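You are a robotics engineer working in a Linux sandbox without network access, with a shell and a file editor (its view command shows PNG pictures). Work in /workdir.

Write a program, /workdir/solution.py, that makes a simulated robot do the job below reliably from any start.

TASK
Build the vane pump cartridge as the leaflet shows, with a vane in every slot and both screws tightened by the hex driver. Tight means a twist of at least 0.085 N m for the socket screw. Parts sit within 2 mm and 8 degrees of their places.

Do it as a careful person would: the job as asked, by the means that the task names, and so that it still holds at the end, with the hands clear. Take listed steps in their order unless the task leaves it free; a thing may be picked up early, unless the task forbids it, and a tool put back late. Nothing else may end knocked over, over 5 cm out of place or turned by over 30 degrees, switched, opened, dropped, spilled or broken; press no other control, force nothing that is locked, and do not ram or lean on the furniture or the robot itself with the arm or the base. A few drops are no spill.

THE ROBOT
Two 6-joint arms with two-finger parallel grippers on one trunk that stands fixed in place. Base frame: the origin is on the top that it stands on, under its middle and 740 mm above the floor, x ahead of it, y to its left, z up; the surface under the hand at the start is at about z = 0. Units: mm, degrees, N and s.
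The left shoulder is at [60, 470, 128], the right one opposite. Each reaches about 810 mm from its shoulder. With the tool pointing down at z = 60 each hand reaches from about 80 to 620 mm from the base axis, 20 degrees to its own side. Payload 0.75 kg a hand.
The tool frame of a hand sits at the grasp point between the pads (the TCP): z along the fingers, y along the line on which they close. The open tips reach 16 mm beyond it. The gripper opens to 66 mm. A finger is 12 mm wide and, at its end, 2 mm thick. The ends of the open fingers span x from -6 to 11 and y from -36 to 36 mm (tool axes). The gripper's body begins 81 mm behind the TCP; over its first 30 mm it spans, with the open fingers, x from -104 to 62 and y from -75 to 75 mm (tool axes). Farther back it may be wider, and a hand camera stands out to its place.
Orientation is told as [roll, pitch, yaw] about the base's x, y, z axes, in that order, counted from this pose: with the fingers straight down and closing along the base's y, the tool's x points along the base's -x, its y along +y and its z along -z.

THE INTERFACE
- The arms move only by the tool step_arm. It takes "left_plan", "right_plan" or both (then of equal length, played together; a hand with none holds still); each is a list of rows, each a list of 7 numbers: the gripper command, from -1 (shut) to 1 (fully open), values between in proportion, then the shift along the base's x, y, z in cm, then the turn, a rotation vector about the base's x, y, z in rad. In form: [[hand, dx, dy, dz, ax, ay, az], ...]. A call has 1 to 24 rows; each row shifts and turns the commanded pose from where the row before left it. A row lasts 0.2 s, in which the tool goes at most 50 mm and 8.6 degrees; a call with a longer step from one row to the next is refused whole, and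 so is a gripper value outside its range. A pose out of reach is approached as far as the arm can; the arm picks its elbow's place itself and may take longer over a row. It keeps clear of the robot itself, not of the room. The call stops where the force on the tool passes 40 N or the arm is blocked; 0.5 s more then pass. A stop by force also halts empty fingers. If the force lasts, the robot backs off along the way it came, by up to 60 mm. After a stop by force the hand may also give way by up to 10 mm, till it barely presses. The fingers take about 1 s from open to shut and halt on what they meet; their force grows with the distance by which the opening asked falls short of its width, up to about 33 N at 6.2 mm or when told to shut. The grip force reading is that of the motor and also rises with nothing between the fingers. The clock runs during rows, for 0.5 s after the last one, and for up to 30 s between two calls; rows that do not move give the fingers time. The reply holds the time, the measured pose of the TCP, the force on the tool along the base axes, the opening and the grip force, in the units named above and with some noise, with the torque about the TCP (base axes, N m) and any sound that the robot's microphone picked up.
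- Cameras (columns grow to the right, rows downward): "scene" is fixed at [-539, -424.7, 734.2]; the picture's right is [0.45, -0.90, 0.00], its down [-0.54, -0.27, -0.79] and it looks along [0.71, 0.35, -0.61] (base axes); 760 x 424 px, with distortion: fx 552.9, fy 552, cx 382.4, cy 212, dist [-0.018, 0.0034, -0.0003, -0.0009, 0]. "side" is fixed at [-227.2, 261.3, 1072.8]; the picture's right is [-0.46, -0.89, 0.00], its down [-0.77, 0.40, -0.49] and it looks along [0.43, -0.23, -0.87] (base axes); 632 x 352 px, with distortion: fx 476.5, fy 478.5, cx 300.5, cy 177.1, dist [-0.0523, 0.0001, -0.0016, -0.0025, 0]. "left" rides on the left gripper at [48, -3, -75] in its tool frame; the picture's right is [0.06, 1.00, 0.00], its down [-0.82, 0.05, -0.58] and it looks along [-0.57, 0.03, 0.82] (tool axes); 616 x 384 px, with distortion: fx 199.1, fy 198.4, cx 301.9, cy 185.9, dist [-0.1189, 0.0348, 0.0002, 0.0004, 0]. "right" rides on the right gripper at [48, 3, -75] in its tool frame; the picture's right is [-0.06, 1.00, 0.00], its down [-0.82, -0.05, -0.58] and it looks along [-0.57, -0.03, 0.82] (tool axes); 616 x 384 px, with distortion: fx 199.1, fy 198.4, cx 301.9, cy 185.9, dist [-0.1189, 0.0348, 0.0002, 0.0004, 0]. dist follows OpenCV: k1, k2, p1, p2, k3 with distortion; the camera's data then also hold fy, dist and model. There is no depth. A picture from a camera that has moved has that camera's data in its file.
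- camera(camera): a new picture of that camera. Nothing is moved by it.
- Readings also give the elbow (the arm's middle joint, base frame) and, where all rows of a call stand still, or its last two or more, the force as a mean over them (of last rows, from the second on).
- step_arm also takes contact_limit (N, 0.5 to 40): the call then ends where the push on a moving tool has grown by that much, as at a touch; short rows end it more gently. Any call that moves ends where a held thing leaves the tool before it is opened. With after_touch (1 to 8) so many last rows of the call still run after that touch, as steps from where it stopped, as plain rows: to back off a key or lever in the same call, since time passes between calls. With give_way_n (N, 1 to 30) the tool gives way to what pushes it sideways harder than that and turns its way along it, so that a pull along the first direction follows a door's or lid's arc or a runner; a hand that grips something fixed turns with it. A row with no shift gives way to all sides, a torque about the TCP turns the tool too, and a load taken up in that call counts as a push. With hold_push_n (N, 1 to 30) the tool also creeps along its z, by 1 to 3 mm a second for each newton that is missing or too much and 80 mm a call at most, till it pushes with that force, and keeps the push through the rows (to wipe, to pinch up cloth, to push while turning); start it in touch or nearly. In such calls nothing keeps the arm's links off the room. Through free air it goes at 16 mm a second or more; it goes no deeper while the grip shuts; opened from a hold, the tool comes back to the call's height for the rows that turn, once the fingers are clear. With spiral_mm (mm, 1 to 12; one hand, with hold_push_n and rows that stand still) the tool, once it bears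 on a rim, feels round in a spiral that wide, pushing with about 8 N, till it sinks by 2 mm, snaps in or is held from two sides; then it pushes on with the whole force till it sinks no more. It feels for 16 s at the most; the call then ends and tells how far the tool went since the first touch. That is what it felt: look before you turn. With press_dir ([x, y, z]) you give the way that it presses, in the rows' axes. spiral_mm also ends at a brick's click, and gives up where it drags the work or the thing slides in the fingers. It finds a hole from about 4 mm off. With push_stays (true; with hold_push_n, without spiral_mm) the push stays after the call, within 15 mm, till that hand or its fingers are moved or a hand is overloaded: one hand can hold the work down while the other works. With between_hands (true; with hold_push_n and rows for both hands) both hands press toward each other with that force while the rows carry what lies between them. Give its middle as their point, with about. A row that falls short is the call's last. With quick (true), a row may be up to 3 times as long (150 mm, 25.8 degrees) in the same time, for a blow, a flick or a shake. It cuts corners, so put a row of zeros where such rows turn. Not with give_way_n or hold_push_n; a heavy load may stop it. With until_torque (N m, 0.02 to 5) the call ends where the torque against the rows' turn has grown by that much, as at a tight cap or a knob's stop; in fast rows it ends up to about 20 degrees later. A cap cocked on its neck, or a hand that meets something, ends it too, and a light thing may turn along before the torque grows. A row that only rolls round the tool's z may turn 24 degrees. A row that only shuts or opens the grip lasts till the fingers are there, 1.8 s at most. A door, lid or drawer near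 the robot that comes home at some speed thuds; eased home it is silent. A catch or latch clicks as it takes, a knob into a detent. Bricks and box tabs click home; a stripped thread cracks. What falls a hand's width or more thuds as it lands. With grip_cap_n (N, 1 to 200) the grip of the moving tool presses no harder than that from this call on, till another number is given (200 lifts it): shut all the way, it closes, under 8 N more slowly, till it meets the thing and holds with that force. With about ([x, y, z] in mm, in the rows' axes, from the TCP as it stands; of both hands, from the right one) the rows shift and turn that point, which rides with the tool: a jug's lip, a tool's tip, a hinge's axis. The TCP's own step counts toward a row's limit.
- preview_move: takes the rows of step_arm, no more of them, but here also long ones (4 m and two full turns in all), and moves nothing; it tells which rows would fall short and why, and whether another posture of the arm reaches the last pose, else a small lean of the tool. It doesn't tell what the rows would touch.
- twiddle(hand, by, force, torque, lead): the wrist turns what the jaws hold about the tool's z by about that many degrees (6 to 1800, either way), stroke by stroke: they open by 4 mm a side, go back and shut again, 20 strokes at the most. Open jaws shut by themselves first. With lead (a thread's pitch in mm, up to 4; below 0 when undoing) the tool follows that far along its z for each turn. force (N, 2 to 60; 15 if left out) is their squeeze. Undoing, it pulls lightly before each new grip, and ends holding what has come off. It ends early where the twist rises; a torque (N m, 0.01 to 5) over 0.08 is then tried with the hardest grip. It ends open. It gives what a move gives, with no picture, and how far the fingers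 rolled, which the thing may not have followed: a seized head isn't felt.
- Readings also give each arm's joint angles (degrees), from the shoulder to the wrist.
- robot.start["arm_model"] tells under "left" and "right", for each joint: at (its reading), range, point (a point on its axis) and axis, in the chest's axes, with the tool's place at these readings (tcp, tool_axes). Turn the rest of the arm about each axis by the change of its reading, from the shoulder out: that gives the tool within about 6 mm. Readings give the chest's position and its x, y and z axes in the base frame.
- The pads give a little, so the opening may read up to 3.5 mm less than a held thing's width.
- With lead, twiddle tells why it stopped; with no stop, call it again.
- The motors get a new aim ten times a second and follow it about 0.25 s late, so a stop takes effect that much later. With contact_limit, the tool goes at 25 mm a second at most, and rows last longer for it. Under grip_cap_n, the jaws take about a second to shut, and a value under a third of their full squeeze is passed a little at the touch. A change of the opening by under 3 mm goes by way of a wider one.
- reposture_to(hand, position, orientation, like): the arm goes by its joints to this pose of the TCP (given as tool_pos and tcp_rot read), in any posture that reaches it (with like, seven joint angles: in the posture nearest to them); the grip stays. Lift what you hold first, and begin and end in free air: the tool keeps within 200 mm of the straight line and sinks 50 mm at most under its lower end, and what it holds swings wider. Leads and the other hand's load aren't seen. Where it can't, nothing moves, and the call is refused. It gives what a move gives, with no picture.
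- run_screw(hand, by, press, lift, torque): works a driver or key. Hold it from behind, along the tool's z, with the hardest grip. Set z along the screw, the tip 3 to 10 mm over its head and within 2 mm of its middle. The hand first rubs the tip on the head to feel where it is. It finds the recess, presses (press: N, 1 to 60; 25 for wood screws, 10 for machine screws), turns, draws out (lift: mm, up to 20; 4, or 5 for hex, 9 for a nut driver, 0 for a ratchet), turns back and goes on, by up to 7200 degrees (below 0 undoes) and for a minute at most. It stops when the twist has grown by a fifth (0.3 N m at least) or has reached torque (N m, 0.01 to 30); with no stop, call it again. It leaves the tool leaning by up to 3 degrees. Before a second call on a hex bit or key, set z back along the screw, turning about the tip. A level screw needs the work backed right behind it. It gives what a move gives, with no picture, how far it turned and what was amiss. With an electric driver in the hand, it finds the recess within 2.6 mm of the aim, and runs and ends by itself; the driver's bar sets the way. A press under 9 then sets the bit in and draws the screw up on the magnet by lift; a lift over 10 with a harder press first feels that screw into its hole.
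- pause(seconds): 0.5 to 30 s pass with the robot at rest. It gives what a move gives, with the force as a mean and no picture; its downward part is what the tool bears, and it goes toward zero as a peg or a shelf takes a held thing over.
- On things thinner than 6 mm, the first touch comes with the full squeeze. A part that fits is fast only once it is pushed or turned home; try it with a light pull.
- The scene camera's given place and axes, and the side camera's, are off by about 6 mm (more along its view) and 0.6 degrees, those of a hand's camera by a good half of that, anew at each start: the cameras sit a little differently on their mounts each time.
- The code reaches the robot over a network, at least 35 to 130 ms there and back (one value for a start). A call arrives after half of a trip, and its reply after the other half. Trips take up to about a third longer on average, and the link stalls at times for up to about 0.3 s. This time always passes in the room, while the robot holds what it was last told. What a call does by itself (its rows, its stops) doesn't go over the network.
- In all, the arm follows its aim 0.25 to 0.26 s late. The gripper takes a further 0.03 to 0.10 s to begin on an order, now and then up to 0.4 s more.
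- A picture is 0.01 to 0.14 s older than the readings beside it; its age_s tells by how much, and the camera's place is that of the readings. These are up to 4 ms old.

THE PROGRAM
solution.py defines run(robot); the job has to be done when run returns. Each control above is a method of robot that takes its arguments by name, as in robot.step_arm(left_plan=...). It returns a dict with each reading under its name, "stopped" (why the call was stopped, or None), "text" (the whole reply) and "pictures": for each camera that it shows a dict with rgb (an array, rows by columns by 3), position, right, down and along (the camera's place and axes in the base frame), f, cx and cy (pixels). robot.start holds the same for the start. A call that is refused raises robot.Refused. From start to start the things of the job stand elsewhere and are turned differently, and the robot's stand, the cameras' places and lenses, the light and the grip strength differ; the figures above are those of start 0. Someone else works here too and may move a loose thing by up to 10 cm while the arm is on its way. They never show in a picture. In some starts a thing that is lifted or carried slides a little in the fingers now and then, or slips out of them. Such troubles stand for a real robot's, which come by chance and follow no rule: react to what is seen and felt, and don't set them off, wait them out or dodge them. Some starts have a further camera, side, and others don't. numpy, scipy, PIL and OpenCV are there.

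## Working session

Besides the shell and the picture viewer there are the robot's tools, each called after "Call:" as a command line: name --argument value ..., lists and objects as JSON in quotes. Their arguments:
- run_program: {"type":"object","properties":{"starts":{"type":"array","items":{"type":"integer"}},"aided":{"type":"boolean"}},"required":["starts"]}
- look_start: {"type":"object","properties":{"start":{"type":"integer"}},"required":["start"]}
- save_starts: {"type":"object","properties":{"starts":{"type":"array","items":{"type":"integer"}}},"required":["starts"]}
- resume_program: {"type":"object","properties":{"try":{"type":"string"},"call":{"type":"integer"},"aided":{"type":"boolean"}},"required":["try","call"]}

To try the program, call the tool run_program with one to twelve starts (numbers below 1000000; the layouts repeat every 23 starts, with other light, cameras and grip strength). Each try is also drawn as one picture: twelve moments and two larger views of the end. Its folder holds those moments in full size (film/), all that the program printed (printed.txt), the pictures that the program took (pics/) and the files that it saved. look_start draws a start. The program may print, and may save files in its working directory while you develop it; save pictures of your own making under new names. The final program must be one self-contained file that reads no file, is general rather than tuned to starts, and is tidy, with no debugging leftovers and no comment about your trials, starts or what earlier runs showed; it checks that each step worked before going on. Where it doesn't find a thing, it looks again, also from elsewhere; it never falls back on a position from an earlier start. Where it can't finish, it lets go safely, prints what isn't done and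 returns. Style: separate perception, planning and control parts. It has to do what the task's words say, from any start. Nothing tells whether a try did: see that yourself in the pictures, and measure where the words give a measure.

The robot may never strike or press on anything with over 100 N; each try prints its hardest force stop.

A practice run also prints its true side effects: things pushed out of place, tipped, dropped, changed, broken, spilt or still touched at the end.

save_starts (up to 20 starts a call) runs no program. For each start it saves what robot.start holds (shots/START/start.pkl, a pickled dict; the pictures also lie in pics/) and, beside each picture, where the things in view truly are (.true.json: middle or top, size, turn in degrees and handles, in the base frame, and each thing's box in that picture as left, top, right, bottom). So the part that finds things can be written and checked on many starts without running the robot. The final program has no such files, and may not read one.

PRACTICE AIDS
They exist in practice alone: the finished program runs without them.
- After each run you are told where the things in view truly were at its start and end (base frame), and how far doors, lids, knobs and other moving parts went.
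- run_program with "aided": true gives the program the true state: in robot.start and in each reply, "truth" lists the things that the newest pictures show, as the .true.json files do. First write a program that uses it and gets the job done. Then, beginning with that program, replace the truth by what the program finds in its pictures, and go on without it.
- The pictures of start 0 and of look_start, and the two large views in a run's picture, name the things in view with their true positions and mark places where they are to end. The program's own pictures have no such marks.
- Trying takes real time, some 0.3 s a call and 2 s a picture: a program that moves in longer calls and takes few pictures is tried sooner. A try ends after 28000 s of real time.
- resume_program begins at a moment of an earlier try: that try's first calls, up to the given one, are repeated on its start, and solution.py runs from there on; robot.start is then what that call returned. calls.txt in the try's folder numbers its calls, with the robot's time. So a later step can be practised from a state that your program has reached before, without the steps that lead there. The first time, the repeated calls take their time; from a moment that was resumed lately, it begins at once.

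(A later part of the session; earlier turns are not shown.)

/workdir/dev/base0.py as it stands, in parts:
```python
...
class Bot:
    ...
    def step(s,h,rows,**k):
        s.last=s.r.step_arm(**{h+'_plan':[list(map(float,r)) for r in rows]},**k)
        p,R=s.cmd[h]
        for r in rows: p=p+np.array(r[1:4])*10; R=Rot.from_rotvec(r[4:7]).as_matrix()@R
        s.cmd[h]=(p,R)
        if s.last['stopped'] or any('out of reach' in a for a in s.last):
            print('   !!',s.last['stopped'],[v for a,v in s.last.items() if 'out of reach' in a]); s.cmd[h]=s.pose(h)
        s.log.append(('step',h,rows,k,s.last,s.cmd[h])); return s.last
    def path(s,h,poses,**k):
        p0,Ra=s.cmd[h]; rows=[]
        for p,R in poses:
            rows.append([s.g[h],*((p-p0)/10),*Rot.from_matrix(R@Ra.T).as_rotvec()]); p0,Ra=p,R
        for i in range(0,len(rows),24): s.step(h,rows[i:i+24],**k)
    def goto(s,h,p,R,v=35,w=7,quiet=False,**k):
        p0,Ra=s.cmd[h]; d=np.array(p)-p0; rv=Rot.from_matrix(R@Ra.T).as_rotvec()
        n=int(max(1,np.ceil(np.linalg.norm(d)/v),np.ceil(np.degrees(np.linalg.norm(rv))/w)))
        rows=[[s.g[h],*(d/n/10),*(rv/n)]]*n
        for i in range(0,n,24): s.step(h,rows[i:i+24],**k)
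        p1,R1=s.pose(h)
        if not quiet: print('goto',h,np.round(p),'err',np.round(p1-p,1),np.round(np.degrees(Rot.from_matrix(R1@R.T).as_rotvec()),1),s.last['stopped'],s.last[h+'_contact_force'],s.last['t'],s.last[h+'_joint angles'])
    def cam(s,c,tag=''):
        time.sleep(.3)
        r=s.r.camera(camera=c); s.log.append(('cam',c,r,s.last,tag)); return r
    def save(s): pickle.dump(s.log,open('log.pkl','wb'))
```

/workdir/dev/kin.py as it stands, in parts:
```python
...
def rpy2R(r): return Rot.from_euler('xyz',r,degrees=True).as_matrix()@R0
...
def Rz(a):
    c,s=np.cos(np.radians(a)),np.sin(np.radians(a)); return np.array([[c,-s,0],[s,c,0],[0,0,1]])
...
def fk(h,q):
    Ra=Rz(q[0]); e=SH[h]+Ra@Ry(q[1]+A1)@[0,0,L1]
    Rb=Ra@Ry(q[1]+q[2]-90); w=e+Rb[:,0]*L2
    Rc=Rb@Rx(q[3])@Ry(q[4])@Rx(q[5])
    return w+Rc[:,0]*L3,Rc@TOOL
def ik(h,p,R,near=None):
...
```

Call:
run_program --starts '[0,7]'

```text
start 0: the program ran to its end; ended at 445 s after 336 calls; force stops 0; side effects: none; picture: runs/005_start0/film.png
truly, at the start (base frame, mm): port plate middle [130.0, 37.0, 16.0], turned -100.0 degrees; cam ring middle [246.0, -66.0, 10.0], turned -98.0 degrees; slotted rotor middle [79.0, 187.0, 10.0], turned -2.0 degrees; top plate middle [181.0, 172.0, 12.0], turned -164.0 degrees; vane middle [86.0, -96.0, 14.0], turned -35.0 degrees; vane middle [67.0, -124.0, 14.0], turned -35.0 degrees; vane middle [47.0, -151.0, 14.0], turned -35.0 degrees; vane middle [27.0, -179.0, 14.0], turned -35.0 degrees; vane middle [8.0, -207.0, 14.0], turned -35.0 degrees; vane middle [120.0, -120.0, 14.0], turned -35.0 degrees; vane middle [101.0, -148.0, 14.0], turned -35.0 degrees; vane middle [81.0, -176.0, 14.0], turned -35.0 degrees; vane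 middle [62.0, -203.0, 14.0], turned -35.0 degrees; vane middle [42.0, -231.0, 14.0], turned -35.0 degrees; locating pin middle [213.0, -179.0, 24.0], turned -87.0 degrees; locating pin middle [215.0, -217.0, 24.0], turned -87.0 degrees
truly, at the end (base frame, mm): port plate middle [130.0, 37.0, 16.0], turned -100.0 degrees; cam ring middle [246.0, -66.0, 10.0], turned -98.0 degrees; slotted rotor middle [79.0, 187.0, 10.0], turned -2.0 degrees; top plate middle [181.0, 172.0, 12.0], turned -164.0 degrees; vane middle [86.0, -96.0, 14.0], turned -35.0 degrees; vane middle [67.0, -124.0, 14.0], turned -35.0 degrees; vane middle [47.0, -151.0, 14.0], turned -35.0 degrees; vane middle [27.0, -179.0, 14.0], turned -35.0 degrees; vane middle [8.0, -207.0, 14.0], turned -35.0 degrees; vane middle [120.0, -120.0, 14.0], turned -35.0 degrees; vane middle [101.0, -148.0, 14.0], turned -35.0 degrees; vane middle [81.0, -176.0, 14.0], turned -35.0 degrees; vane middle [62.0, -203.0, 14.0], turned -35.0 degrees; vane middle [42.0, -231.0, 14.0], turned -35.0 degrees; locating pin middle [213.0, -179.0, 24.0], turned -87.0 degrees; locating pin middle [215.0, -217.0, 24.0], turned -87.0 degrees
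goto right [ 200 -150  250] err [-1.9 -5.  -2.5] [-0.2  0.1 -0.3] None [-4.6, -9.2, -5.8] 2.0 [66.3, -2.7, 0.0, 89.5, 0.0, 93.5, 26.6]
goto right [170  30 120] err [-1.4 -6.7 -5. ] [-0.3  0.1  0.2] None [-3.9, -14.9, -2.9] 4.0 [77.6, 31.8, 0.0, 65.3, 0.0, 83.3, 37.3]
t 177.24457573890686
d1 [ 0.11  0.28  1.29 -0.21 -0.78  0.16] [0.09 0.19 0.2  0.07 0.16 0.15]
d2 [ 0.21  0.41  1.22 -0.31 -0.7   0.25] [0.06 0.29 0.15 0.06 0.18 0.07]
d3 [ 0.25  0.27  1.29 -0.31 -0.79  0.1 ] [0.08 0.2  0.29 0.05 0.18 0.15]
appr [ 0.34 -0.6   1.27 -0.19 -1.15  0.14] [0.08 0.19 0.3  0.11 0.21 0.15]
[170.7  27.8 108.6]
[170.7  27.7 108.1]
[170.8  27.5 107.2]
[170.9  27.3 106.7]

start 7: the program ran to its end; ended at 429 s after 336 calls; force stops 0; side effects: none; picture: runs/005_start7/film.png
truly, at the start (base frame, mm): port plate middle [139.0, 10.0, 16.0], turned -98.0 degrees; cam ring middle [-13.0, 269.0, 10.0], turned 130.0 degrees; slotted rotor middle [188.0, 347.0, 10.0], turned -176.0 degrees; top plate middle [126.0, 154.0, 12.0], turned -109.0 degrees; vane middle [55.0, -152.0, 14.0], turned 20.0 degrees; vane middle [66.0, -184.0, 14.0], turned 20.0 degrees; vane middle [77.0, -216.0, 14.0], turned 20.0 degrees; vane middle [89.0, -248.0, 14.0], turned 20.0 degrees; vane middle [100.0, -280.0, 14.0], turned 20.0 degrees; vane middle [94.0, -138.0, 14.0], turned 20.0 degrees; vane middle [106.0, -170.0, 14.0], turned 20.0 degrees; vane middle [117.0, -202.0, 14.0], turned 20.0 degrees; vane middle [128.0, -234.0, 14.0], turned 20.0 degrees; vane middle [140.0, -266.0, 14.0], turned 20.0 degrees; locating pin middle [278.0, -82.0, 24.0], turned -105.0 degrees; locating pin middle [268.0, -118.0, 24.0], turned -105.0 degrees
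truly, at the end (base frame, mm): port plate middle [139.0, 10.0, 16.0], turned -98.0 degrees; cam ring middle [-13.0, 269.0, 10.0], turned 130.0 degrees; slotted rotor middle [188.0, 347.0, 10.0], turned -176.0 degrees; top plate middle [126.0, 154.0, 12.0], turned -109.0 degrees; vane middle [55.0, -152.0, 14.0], turned 20.0 degrees; vane middle [66.0, -184.0, 14.0], turned 20.0 degrees; vane middle [77.0, -216.0, 14.0], turned 20.0 degrees; vane middle [89.0, -248.0, 14.0], turned 20.0 degrees; vane middle [106.0, -170.0, 14.0], turned 20.0 degrees; locating pin middle [278.0, -82.0, 24.0], turned -105.0 degrees; locating pin middle [268.0, -118.0, 24.0], turned -105.0 degrees; socket screw middle [258.0, -155.0, 25.0], turned -105.0 degrees; socket screw middle [248.0, -192.0, 25.0], turned -105.0 degrees; screw block middle [256.0, -164.0, 17.0], turned -105.0 degrees; vane block middle [97.0, -209.0, 5.0], turned -70.0 degrees; hex driver middle [233.0, -246.0, 71.0], turned -105.0 degrees
goto right [ 200 -150  250] err [-2.7 -5.2 -3.1] [-0.5 -0.  -0.3] None [-3.8, -8.1, -4.5] 2.4 [66.6, -2.7, 0.0, 89.6, -0.2, 93.6, 26.8]
goto right [170  30 120] err [-1.1 -4.6 -5. ] [-0.7 -0.3  0. ] None [-3.1, -14.1, -2.8] 4.3 [77.8, 32.5, 0.0, 64.0, -0.4, 84.1, 37.7]
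t 171.94585371017456
d1 [ 0.17  0.59  0.67 -0.46 -0.35  0.24] [0.05 0.2  0.16 0.05 0.15 0.1 ]
d2 [ 0.27  0.82  0.54 -0.55 -0.24  0.4 ] [0.05 0.22 0.25 0.06 0.27 0.13]
d3 [ 0.34  0.79  0.76 -0.5  -0.48  0.24] [0.08 0.18 0.19 0.07 0.12 0.1 ]
appr [ 0.47 -0.19  0.74 -0.41 -0.72  0.35] [0.06 0.13 0.21 0.11 0.12 0.09]
[170.2  28.3 105.3]
[170.3  28.3 105.1]
[170.4  28.2 104.8]
[170.7  28.4 104.4]
```

```bash
cd /workdir; ls runs; python3 -c "import matplotlib"
```

```text
003_start0
004_start0
005_start0
005_start7Traceback (most recent call last):
  File "<string>", line 1, in <module>
    import matplotlib
ModuleNotFoundError: No module named 'matplotlib'
```

```bash
cd /workdir; cat > dev/plot.py <<'E'
import cv2,numpy as np
COL=[(200,0,0),(0,0,220),(0,150,0),(0,150,200),(160,0,160),(120,120,0),(0,0,0)]
def plot(series,title='',W=500,H=330,line=True):
    im=np.full((H,W,3),255,np.uint8)
    X=np.concatenate([s[0] for s in series]);Y=np.concatenate([s[1] for s in series])
    x0,x1,y0,y1=X.min(),X.max()+1e-9,Y.min(),Y.max()+1e-9
    f=lambda x,y:(int(45+(x-x0)/(x1-x0)*(W-60)),int(H-25-(y-y0)/(y1-y0)*(H-45)))
    def ticks(a,b):
        s=10**np.floor(np.log10((b-a)/3)); s*=[m for m in (1,2,5,10) if (b-a)/(s*m)<=9][0]; return np.arange(np.ceil(a/s),b/s)*s
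    for t in ticks(x0,x1): cv2.line(im,f(t,y0),f(t,y1),(225,)*3); cv2.putText(im,'%g'%round(t,4),(f(t,y0)[0]-10,H-8),0,.38,(0,0,0))
    for t in ticks(y0,y1): cv2.line(im,f(x0,t),f(x1,t),(225,)*3); cv2.putText(im,'%g'%round(t,4),(2,f(x0,t)[1]+4),0,.38,(0,0,0))
    for i,(x,y) in enumerate(series):
        P=[f(a,b) for a,b in zip(x,y)]
        if line: cv2.polylines(im,[np.array(P)],False,COL[i%7],1,cv2.LINE_AA)
        for p in P: cv2.circle(im,p,2,COL[i%7],-1)
    cv2.putText(im,title,(50,14),0,.5,(0,0,0)); return im
def grid(ims,cols,out):
    H=max(i.shape[0] for i in ims);W=max(i.shape[1] for i in ims)
    ims=[np.pad(i,((0,H-i.shape[0]),(0,W-i.shape[1]),(0,0))) for i in ims]
    while len(ims)%cols: ims.append(ims[0]*0)
    cv2.imwrite(out,np.vstack([np.hstack(ims[i:i+cols]) for i in range(0,len(ims),cols)]))
E
python3 -c "
exec(open('dev/plot.py').read())
import pickle
O=[pickle.load(open(f'runs/005_start{s}/out.pkl','rb')) for s in (0,7)]
grid([plot([(o[j][:,j],o[j][:,6+j]) for o in O],'joint %d'%j) for j in range(6)],3,'v/a.png')
L=pickle.load(open('runs/005_start0/log.pkl','rb'))
print(np.diff([e[4]['t'] for e in L]).round(1))
"
```

```text
[2.  0.8 0.9 0.8 0.8 0.8 0.8 0.9 0.8 0.8 0.8 0.8 0.8 0.9 0.8 0.8 0.8 0.9
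 0.9 0.8 0.8 0.8 0.8 0.8 0.8 0.9 0.8 1.  0.8 0.8 0.8 0.8 0.8 0.9 0.8 0.8
 0.8 0.8 0.9 0.8 0.8 0.8 0.8 0.8 0.8 0.9 0.8 0.8 0.8 0.8 0.9 0.8 0.8 0.8
 0.8 0.8 0.9 0.8 0.8 0.8 0.9 0.8 0.8 0.8 0.9 0.8 0.9 0.8 0.8 0.8 0.8 0.9
 0.8 0.8 0.8 0.8 0.8 0.9 0.8 0.8 0.8 0.8 0.9 0.8 0.8 0.8 0.8 0.8 0.9 0.8
 0.8 0.9 0.9 0.8 0.8 0.8 0.8 0.8 0.8 0.9 0.8 0.8 0.8 0.8 0.8 0.8 0.9 0.8
 0.8 0.8 0.8 0.8 0.9 0.8 0.8 0.8 0.8 0.9 0.8 0.8 0.8 0.9 0.8 0.8 0.8 0.8
 0.8 0.9 0.8 0.8 0.8 0.8 0.9 0.9 0.8 0.8 0.8 1.  0.8 0.8 0.8 0.8 0.8 0.9
 0.8 0.8 0.8 0.8 0.9 0.8 0.8 0.8 0.8 0.8 0.9 0.8 0.8 0.8 0.8 0.8 0.9 0.8
 0.8 0.8 0.8 0.8 0.8 0.8 0.9 0.8 0.8 0.8 0.8 0.9 0.8 0.8 0.8 0.8 0.8 0.9
 0.8 0.8 0.8 0.8 0.8 0.9 0.8 0.8 0.8 0.8 0.8 0.9 0.8 0.8 0.8 0.8 0.9 0.8
 0.8 0.8 0.8 0.8 0.8 0.9 0.8 0.8 0.8 0.8 0.8 0.9 0.8 0.8 0.8 0.8 0.9 0.8
 0.8 0.8 0.8 0.8 0.9 0.8 0.8 0.8 0.8 0.9 0.8 0.8 0.8 0.8 0.8 0.9 0.8 0.8
 0.8 0.8 0.8 0.9 0.8 0.8 0.8 0.8 0.9 0.8 0.9 0.8 0.8 0.8 0.8 0.9 0.8 0.9
 0.8 0.9 0.8 0.8 0.8 0.8 0.8 0.9 0.8 0.8 0.8 0.8 0.8 0.9 0.8 0.8 0.8 0.8
 0.8 0.8 0.9 0.8 0.8 1.1 0.8 0.9 0.8 0.8 0.8 0.8 0.8 0.9 0.8 0.8 0.8 0.8
 0.9 5.4 5.4 5.4 5.4 5.5 5.4 5.4 5.5 5.4 5.4 5.4 5.4 5.5 5.4 5.4 5.4 5.5
 5.4 5.4 5.4 5.4 5.5 5.4 5.4 5.4 5.4 5.5 5.4 5.4 5.5 2.6 2.6 2.6 2.6 2.6
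 2.7 2.6 2.6 2.6 2.6 2.6 2.7]
```

View /workdir/v/a.png

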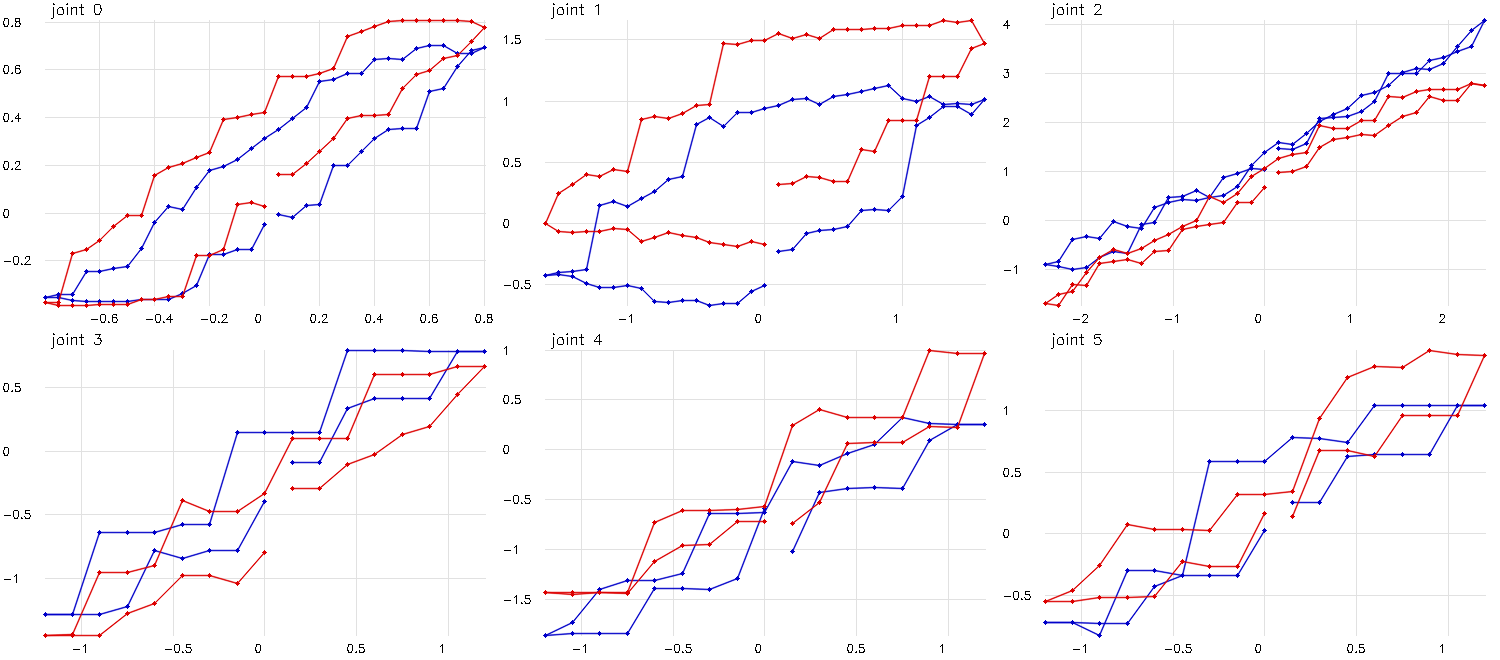

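```bash
cd /workdir; cat > dev/e4.py <<'E'
def run(robot):
    b=Bot(robot)
    def T(n): return np.array([t for t in b.last['truth'] if t['name']==n][0]['centre'])
    def view(h,P,yaw,pit,hgt,fwd,tag):
        # camera hgt above P and fwd behind it
        R=rpy2R([0,pit,yaw]); c=np.array(P)+[0,0,hgt]-Rz(yaw)[:,0]*fwd
        p=c-R@[48,0,-75]; b.goto(h,p,R); b.cam(h,tag)
    h='right'
    b.goto(h,[280,-200,260],rpy2R([0,0,40]))
    b.goto(h,[246,-66,120],rpy2R([0,0,60]))
    b.goto(h,[246,-66,70],rpy2R([0,0,60]))
    P=T('cam ring')+[0,0,10]
    view(h,P,60,0,105,20,'ring');view(h,P,60,25,125,0,'ring');view(h,P,20,0,105,20,'ring');view(h,P,100,0,105,20,'ring');view(h,P,60,-25,80,35,'ring');view(h,P,60,-35,70,65,'ring')
    b.goto(h,[170,0,120],rpy2R([0,0,50]))
    P=T('port plate')+[0,0,-4]
    view(h,P,50,0,115,20,'port');view(h,P,0,0,115,20,'port');view(h,P,-40,0,115,20,'port');view(h,P,50,25,135,0,'port');view(h,P,60,-25,90,35,'port');view(h,P,60,-35,85,65,'port')
    b.goto(h,[130,30,75],rpy2R([0,0,50]))
    q0=ik(h,*b.cmd[h])
    for j,a in ((0,1.),(1,1.6),(2,1.5),(3,2),(4,2),(5,3)):
        for k in (1,0,-1,0):
            q=q0.copy(); q[j]+=k*a; b.path(h,[fk(h,q)]*2); b.cam(h,'back%d'%j)
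    b.goto(h,[130,-100,120],rpy2R([0,0,55]))
    P=[64,-163,24]
    view(h,P,55,0,110,20,'tray');view(h,P,55,25,150,0,'tray');view(h,P,-35,0,110,20,'tray');view(h,P,-35,0,100,20,'tray');view(h,P,-35,-25,72,30,'tray');view(h,P,-35,-40,55,40,'tray');view(h,[100,-120,24],55,-30,70,30,'tray')
    b.goto(h,[150,-130,120],rpy2R([0,0,20]))
    P=[213,-200,44]
    view(h,P,3,0,105,20,'block');view(h,P,3,-30,70,30,'block');view(h,P,3,-40,60,50,'block')
    b.goto(h,[200,-200,200],rpy2R([0,0,0]))
    P=[217,-275,44]
    view(h,P,3,0,220,20,'block');view(h,P,3,25,250,0,'block');view(h,P,80,25,250,0,'block')
    b.goto(h,[330,-350,220],rpy2R([0,0,20]))
    b.goto(h,[400,-450,60+160],rpy2R([0,30,0]))
    b.goto(h,[400,-450,60],rpy2R([0,30,0]))
    for w in (66,46,30,16,8,3,0):
        b.g[h]=w/33-1; b.step(h,[[b.g[h],0,0,0,0,0,0]]); print(b.last['t'],b.last[h+'_grip_width'],b.last[h+'_grip_force'],b.last[h+'_tool_pos']); b.cam(h,'fing')
    h='left'
    b.goto(h,[181,172,150],rpy2R([0,0,-60]))
    for n,dz,tag in (('top plate',11,'top'),('slotted rotor',10,'rotor')):
        P=T(n)+[0,0,dz]
        view(h,P,-60,0,105,20,tag);view(h,P,-60,25,125,0,tag);view(h,P,-10,0,105,20,tag);view(h,P,-90,0,105,20,tag);view(h,P,-60,-25,80,35,tag);view(h,P,-60,-35,65,45,tag)
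    b.goto(h,[300,400,120],rpy2R([0,0,0]))
    b.goto(h,[330,400,60],rpy2R([0,30,0]))
    for w in (66,46,30,16,8,3,0):
        b.g[h]=w/33-1; b.step(h,[[b.g[h],0,0,0,0,0,0]]); print(b.last['t'],b.last[h+'_grip_width'],b.last[h+'_grip_force']); b.cam(h,'fing')
    b.save()
E
cat dev/kin.py dev/base0.py dev/e4.py > solution.py
```

```text
(no output)
```

Call:
run_program --starts '[0]' --aided true

```text
start 0: the program ran to its end; ended at 166 s after 164 calls; force stops 0; side effects: pump bench lubricant can is still touched; picture: runs/006_start0/film.png
truly, at the start (base frame, mm): port plate middle [130.0, 37.0, 16.0], turned -100.0 degrees; cam ring middle [246.0, -66.0, 10.0], turned -98.0 degrees; slotted rotor middle [79.0, 187.0, 10.0], turned -2.0 degrees; top plate middle [181.0, 172.0, 12.0], turned -164.0 degrees; vane middle [86.0, -96.0, 14.0], turned -35.0 degrees; vane middle [67.0, -124.0, 14.0], turned -35.0 degrees; vane middle [47.0, -151.0, 14.0], turned -35.0 degrees; vane middle [27.0, -179.0, 14.0], turned -35.0 degrees; vane middle [8.0, -207.0, 14.0], turned -35.0 degrees; vane middle [120.0, -120.0, 14.0], turned -35.0 degrees; vane middle [101.0, -148.0, 14.0], turned -35.0 degrees; vane middle [81.0, -176.0, 14.0], turned -35.0 degrees; vane middle [62.0, -203.0, 14.0], turned -35.0 degrees; vane middle [42.0, -231.0, 14.0], turned -35.0 degrees; locating pin middle [213.0, -179.0, 24.0], turned -87.0 degrees; locating pin middle [215.0, -217.0, 24.0], turned -87.0 degrees
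truly, at the end (base frame, mm): port plate middle [130.0, 37.0, 16.0], turned -100.0 degrees; cam ring middle [246.0, -66.0, 10.0], turned -99.0 degrees; slotted rotor middle [79.0, 187.0, 10.0], turned -2.0 degrees; top plate middle [181.0, 172.0, 12.0], turned -164.0 degrees; vane middle [86.0, -96.0, 14.0], turned -35.0 degrees; vane middle [67.0, -124.0, 14.0], turned -35.0 degrees; vane middle [47.0, -151.0, 14.0], turned -35.0 degrees; vane middle [27.0, -179.0, 14.0], turned -35.0 degrees; vane middle [8.0, -207.0, 14.0], turned -35.0 degrees; vane middle [120.0, -120.0, 14.0], turned -35.0 degrees; vane middle [101.0, -148.0, 14.0], turned -35.0 degrees; vane middle [81.0, -176.0, 14.0], turned -35.0 degrees; vane middle [62.0, -203.0, 14.0], turned -35.0 degrees; vane middle [42.0, -231.0, 14.0], turned -35.0 degrees; locating pin middle [213.0, -179.0, 24.0], turned -87.0 degrees; locating pin middle [215.0, -217.0, 24.0], turned -87.0 degrees
.8, 2.3]
goto right [ 400 -450   60] err [1.1 0.6 3.2] [ 0.7 -0.6  0.6] None [2.4, 0.7, 4.2] 109.8 [2.5, 23.7, 0.0, 94.5, 1.6, 91.2, 1.3]
110.6 66.0 0.1 [401.0, -449.5, 62.6]
112.4 46.0 0.0 [400.7, -449.7, 62.2]
114.0 29.9 0.0 [400.4, -449.7, 61.3]
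115.4 16.1 0.1 [400.6, -449.9, 60.6]
116.9 7.9 0.0 [400.3, -450.1, 60.6]
118.7 2.0 0.1 [399.3, -450.3, 60.6]
120.0 0.0 25.6 [399.2, -450.3, 60.5]
goto left [181 172 150] err [-1.3  5.6  0.5] [0.3 0.2 0.2] None [-2.5, 7.5, -1.6] 123.2 [67.7, -5.8, 0.0, 111.8, 0.0, 74.5, 7.8]
goto left [195. 148.  53.] err [0.1 2.2 3.8] [-0.4 -0.   0.4] None [0.0, -1.0, 4.9] 124.4 [67.0, 6.6, 0.0, 116.1, 0.1, 56.9, 7.3]
goto left [187. 162.  60.] err [0.4 3.6 1. ] [-0.4 -0.5 -0.1] None [-4.3, 8.3, -0.2] 126.3 [66.0, 18.7, 0.0, 101.4, 2.2, 84.2, 5.2]
goto left [209. 167.  53.] err [ 0.   2.8 -1.5] [ 1.  -0.1 -0.2] None [5.7, -9.4, -1.8] 128.9 [63.9, 5.9, 0.0, 118.4, -0.6, 56.6, 54.0]
goto left [181. 144.  53.] err [0.8 5.8 1.6] [-0.2  0.4  0.5] None [-2.4, 8.3, 0.8] 132.4 [68.9, 6.3, 0.0, 117.2, 0.5, 56.5, -21.0]
goto left [201. 137.  55.] err [-0.2  3.7 -1.2] [0.7 0.3 0. ] None [3.6, -9.1, -2.2] 134.6 [68.8, -2.3, 0.0, 132.5, -8.3, 26.1, 15.5]
goto left [200. 140.  54.] err [ 1.1  3.3 -1. ] [0.3 0.4 0.8] None [3.9, -8.9, -2.3] 136.1 [70.1, -4.8, 0.0, 140.4, -30.3, 12.0, 38.8]
goto left [ 93. 163.  50.] err [1.  4.9 1.5] [-0.3 -0.4  0.3] None [-1.3, 8.4, 0.0] 138.2 [83.8, 0.2, 0.0, 125.8, -0.5, 53.7, 24.3]
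goto left [ 85. 177.  57.] err [-0.   4.5  2.7] [-0.5 -0.6 -0.1] None [-1.4, 8.7, -0.1] 140.1 [79.7, 11.5, 0.0, 112.7, 7.9, 79.0, 16.5]
goto left [107. 182.  50.] err [0.2 3.2 1.5] [ 1.  -0.4  0. ] None [2.7, -10.1, -1.5] 142.8 [81.1, -1.7, 0.0, 128.2, -0.7, 54.5, 71.4]
goto left [ 79. 159.  50.] err [1.8 5.8 2.4] [-0.1 -0.1  0.4] None [-0.6, 8.2, -1.5] 146.2 [86.1, 0.5, 0.0, 125.3, -0.1, 54.2, -3.4]
goto left [ 99. 152.  52.] err [0.8 4.2 0.3] [ 0.3 -0.1  0.2] None [-0.4, -9.2, -1.6] 148.4 [90.7, -7.9, 0.0, 139.5, -26.3, 29.6, 51.7]
goto left [ 98. 155.  51.] err [1.5 3.6 1.1] [ 0.6 -0.2  0.6] None [-1.7, -8.5, -1.8] 149.9 [95.3, -9.5, 0.0, 145.9, -54.8, 24.5, 82.8]
goto left [300 400 120] err [-4.8  3.   2.4] [ 0.2 -0.4 -0.1] None [-6.6, 1.6, -3.5] 153.0 [16.2, -18.0, 0.0, 129.4, -0.3, 68.2, 16.1]
goto left [330 400  60] err [-3.6  2.3  3.4] [ 0.2 -0.7 -0.1] None [-8.5, 1.3, 0.2] 154.7 [10.6, 12.6, 0.0, 111.9, 5.1, 84.5, 8.8]
155.5 66.0 0.2
157.1 46.0 0.1
158.5 29.9 0.0
160.0 16.1 0.0
161.4 7.9 0.1
163.3 2.9 0.1
165.0 0.0 25.9
```

```bash
cd /workdir; ls runs; grep -n '!!' runs/006_start0/printed.txt; cat > dev/tools.py <<'E'
exec(open('/workdir/dev/kin.py').read()); exec(open('/workdir/dev/plot.py').read())
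import pickle
def shots(run,tag=None):
    L=pickle.load(open(f'/workdir/runs/{run}/log.pkl','rb'))
    return [dict(h=e[1],pic=e[2]['pictures'][e[1]],rd=e[3],tag=e[4],truth=e[2].get('truth')) for e in L if e[0]=='cam' and (tag is None or e[4].startswith(tag))]
def crop(im,box,sc): return cv2.resize(np.ascontiguousarray(im[box[1]:box[3],box[0]:box[2],::-1]),None,fx=sc,fy=sc,interpolation=cv2.INTER_CUBIC)
E
python3 -c "
exec(open('dev/tools.py').read())
S=shots('006_start0')
grid([crop(s['pic']['rgb'],(170,0,440,200),2.2) for s in S if s['tag'] in('ring','port')],3,'v/a.png')
"
```

```text
003_start0
004_start0
005_start0
005_start7
006_start0
```

View /workdir/v/a.png

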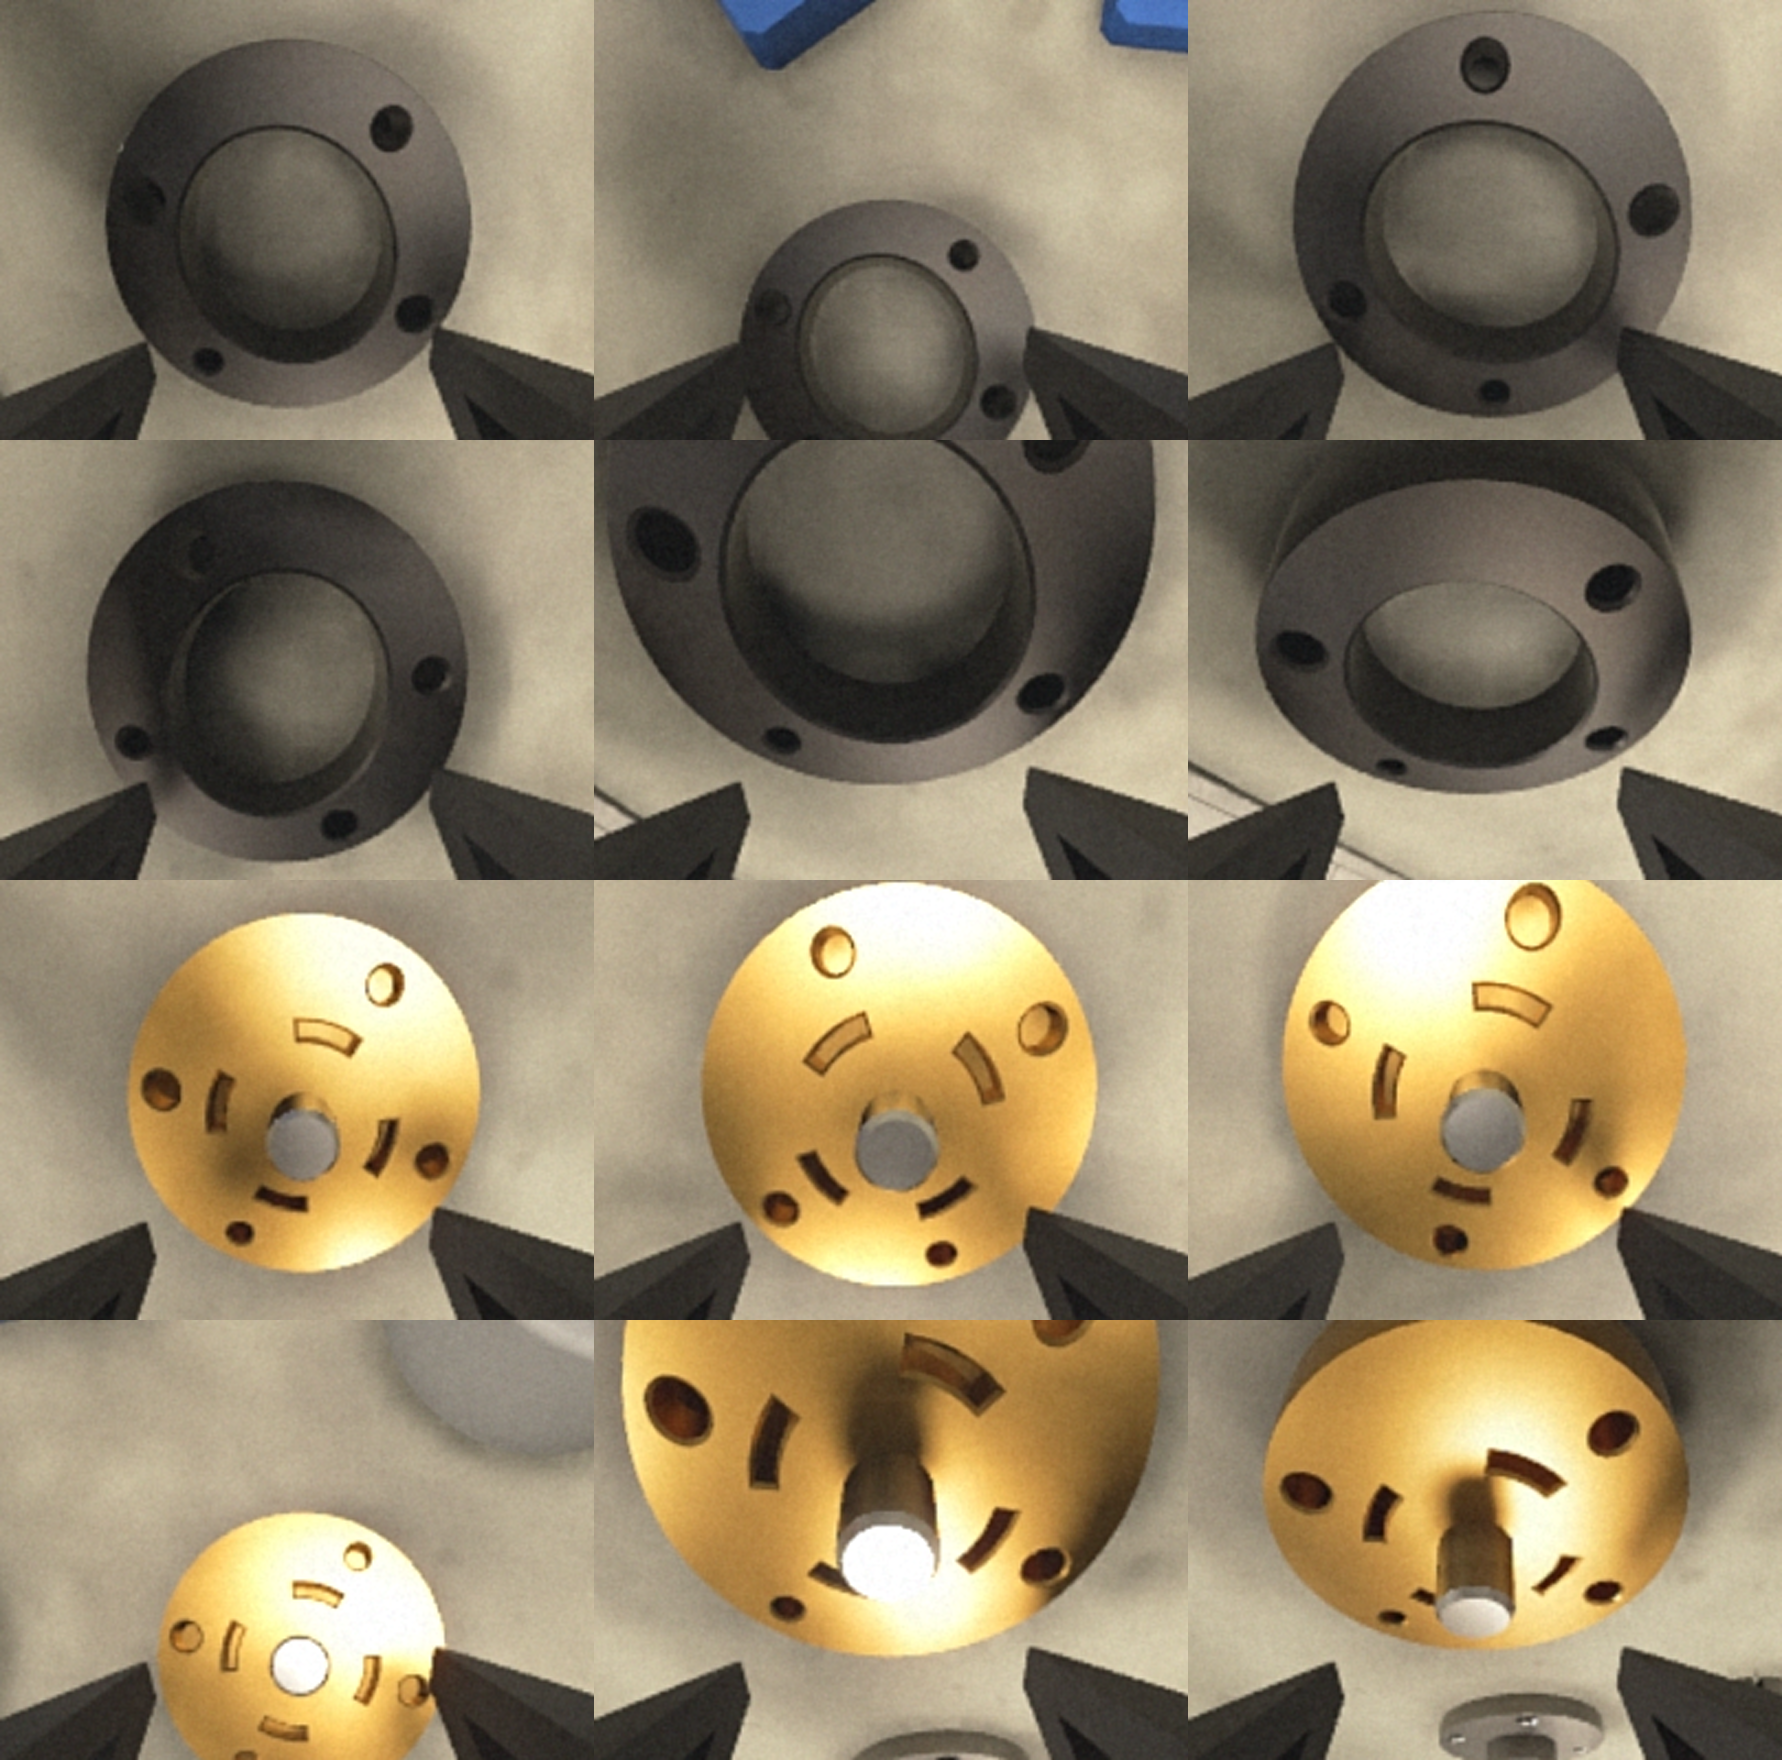

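```bash
cd /workdir; python3 -c "
exec(open('dev/tools.py').read())
S=shots('006_start0')
A=[s for s in S if s['tag']=='top'];B=[s for s in S if s['tag']=='rotor']
grid([crop(s['pic']['rgb'],(190,0,410,190),2.2) for s in (A[0],A[2],A[5])]+[crop(s['pic']['rgb'],(230,20,376,160),3.3) for s in (B[0],B[4],B[5])],3,'v/a.png')
A=[s for s in S if s['tag'] in('tray','block')]
grid([crop(A[i]['pic']['rgb'],(100,0,510,220),1.4) for i in (0,1,3,4,5,6,7,9,11)],3,'v/b.png')
"
```

```text
(no output)
```

View /workdir/v/a.png

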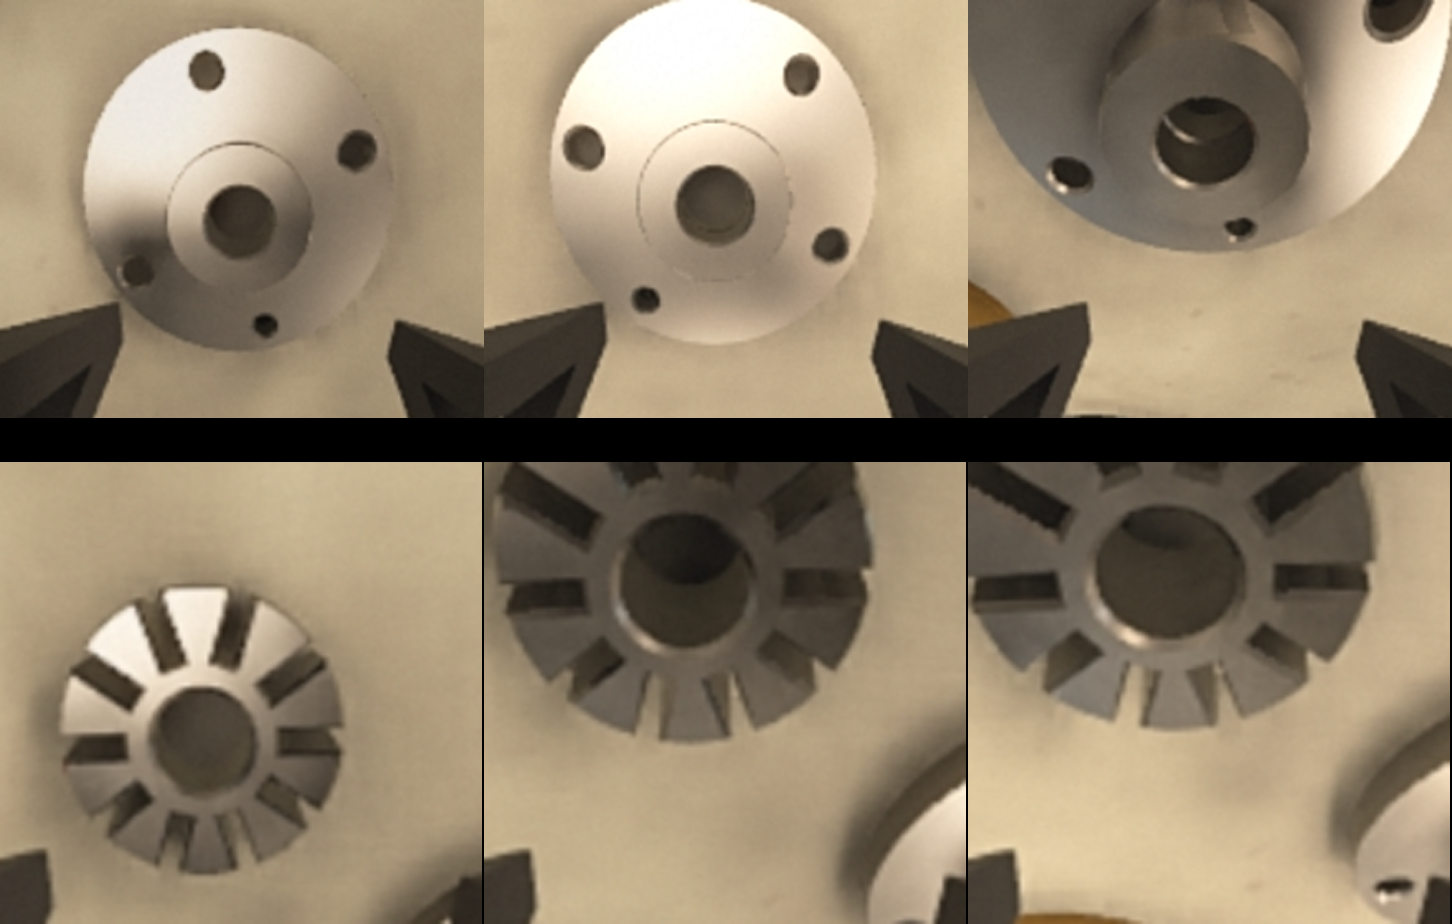

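View /workdir/v/b.png

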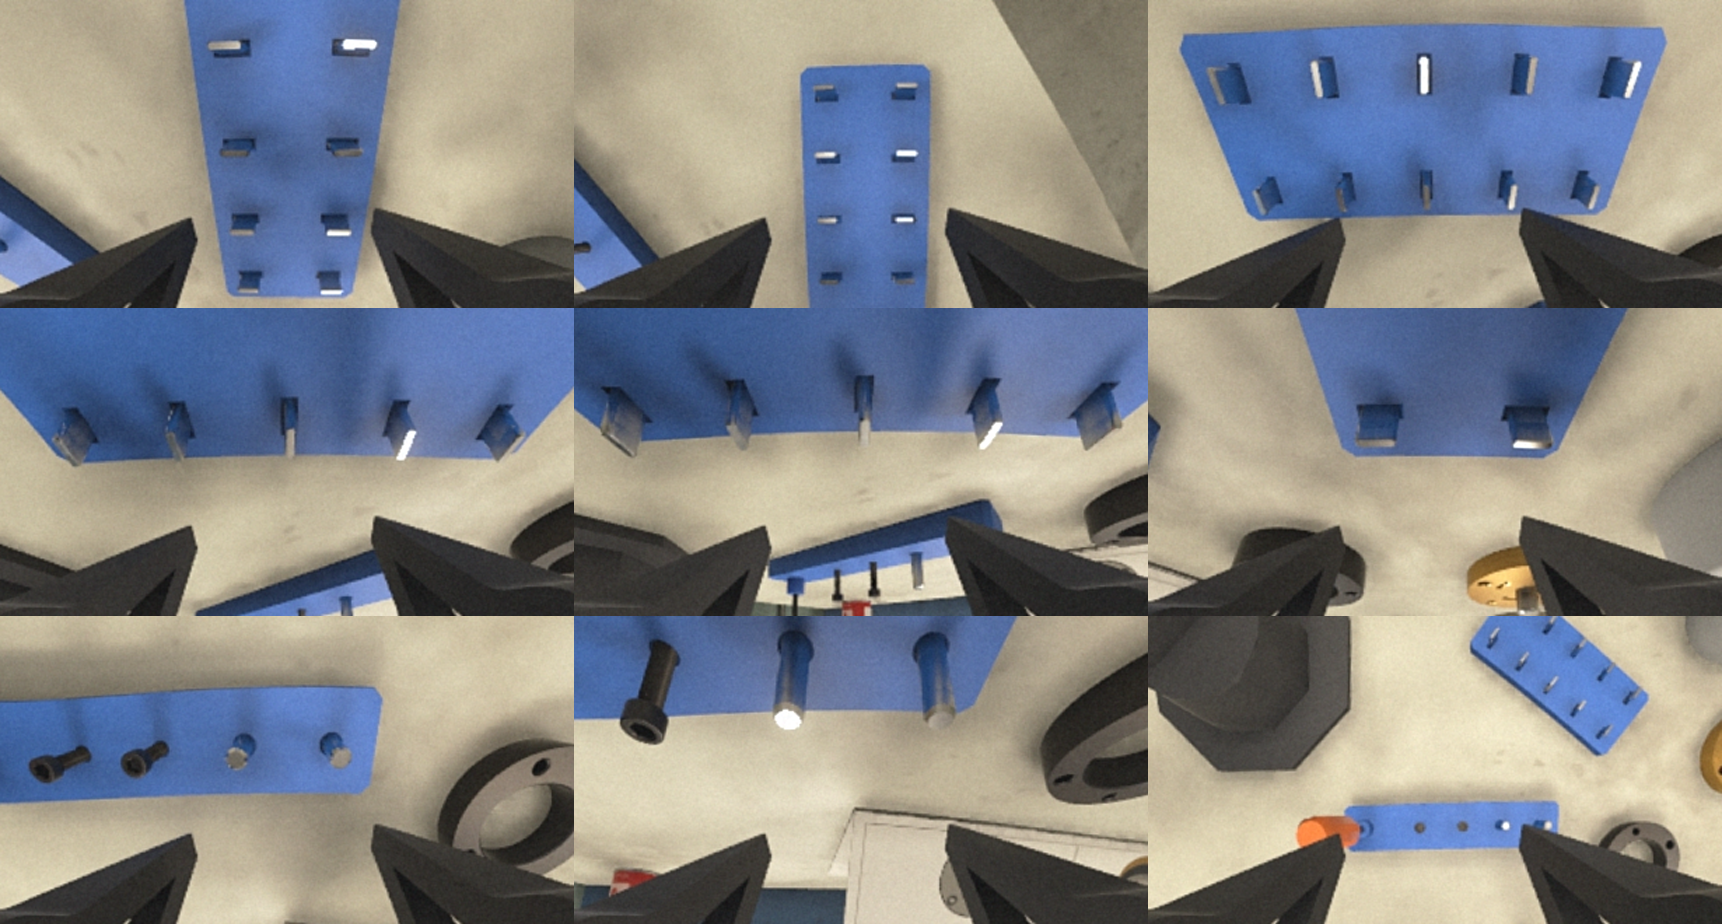

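```bash
cd /workdir; cat > dev/geo.py <<'E'
exec(open('/workdir/dev/tools.py').read())
from scipy.optimize import least_squares
from scipy.ndimage import map_coordinates
def T(R=np.eye(3),p=(0,0,0)):
    M=np.eye(4);M[:3,:3]=R;M[:3,3]=p;return M
def tw(v): return T(Rot.from_rotvec(v[3:],degrees=True).as_matrix(),v[:3])
def untw(M): return np.r_[M[:3,3],Rot.from_matrix(M[:3,:3]).as_rotvec(degrees=True)]
inv=np.linalg.inv
def ap(M,P): return P@M[:3,:3].T+M[:3,3]
def camT(p): return T(Rot.from_matrix(np.c_[p['right'],p['down'],p['along']]).as_matrix(),p['position'])
def proj(p,X):
    x,y=X[...,0]/X[...,2],X[...,1]/X[...,2];k1,k2,p1,p2,k3=p['dist'];r=x*x+y*y;g=1+r*(k1+r*(k2+r*k3))
    return np.stack([p['f']*(x*g+2*p1*x*y+p2*(r+2*x*x))+p['cx'],p['fy']*(y*g+p1*(r+2*y*y)+2*p2*x*y)+p['cy']],-1)
def rect(p,M,z,ext,sc):
    xs=np.arange(-ext[0],ext[0]+1e-6,1/sc);ys=np.arange(ext[1],-ext[1]-1e-6,-1/sc);X,Y=np.meshgrid(xs,ys)
    uv=proj(p,ap(M,np.stack([X,Y,X*0+z],-1))).astype(np.float32)
    return cv2.remap(np.ascontiguousarray(p['rgb'][...,::-1]),uv[...,0],uv[...,1],cv2.INTER_CUBIC)
def gridon(im,ext,sc,st=10):
    im=im.copy()
    for x in np.arange(-(ext[0]//st)*st,ext[0]+1,st):
        for y in np.arange(-(ext[1]//st)*st,ext[1]+1,st): cv2.drawMarker(im,(int(round((x+ext[0])*sc)),int(round((ext[1]-y)*sc))),(0,0,255) if x==0 or y==0 else (0,255,0),0,5,1)
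    return im
OBJ={'port':('port plate',12),'ring':('cam ring',20),'top':('top plate',10),'rotor':('slotted rotor',20)}
def trueT(s,n):
    t=[t for t in s['truth'] if t['name']==n][0]; return T(Rz(t['yaw']),[*t['centre'][:2],t['foot_top_z'][0]])
E
python3 -c "
exec(open('dev/geo.py').read())
S=shots('006_start0');ims=[]
for tag,(n,z) in OBJ.items():
    A=[s for s in S if s['tag']==tag]
    for s in (A[0],A[2]):
        ims.append(gridon(rect(s['pic'],inv(camT(s['pic']))@trueT(s,n),z,(55,55),4),(55,55),4))
grid(ims,4,'v/a.png')
for s in S[::12]:
    h=s['h'];print(h,(inv(T(rpy2R(s['rd'][h+'_tcp_rot']),s['rd'][h+'_tool_pos']))@camT(s['pic']))[:3].T.ravel().round(3).tolist())
"
```

```text
right [-0.058, 0.998, -0.001, -0.815, -0.048, -0.577, -0.577, -0.033, 0.816, 46.995, 2.068, -74.348]
right [-0.058, 0.998, -0.0, -0.816, -0.048, -0.576, -0.575, -0.033, 0.817, 48.269, 2.369, -74.425]
right [-0.058, 0.998, -0.002, -0.816, -0.049, -0.576, -0.575, -0.032, 0.818, 48.331, 2.035, -74.122]
right [-0.059, 0.998, -0.001, -0.815, -0.049, -0.578, -0.577, -0.033, 0.816, 48.905, 2.119, -73.588]
right [-0.059, 0.998, 0.0, -0.816, -0.048, -0.576, -0.575, -0.034, 0.817, 48.292, 2.328, -74.235]
left [0.058, 0.998, -0.001, -0.817, 0.047, -0.575, -0.574, 0.034, 0.818, 48.942, -2.992, -75.502]
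left [0.062, 0.998, -0.001, -0.817, 0.051, -0.575, -0.574, 0.036, 0.818, 49.043, -1.87, -74.411]
```

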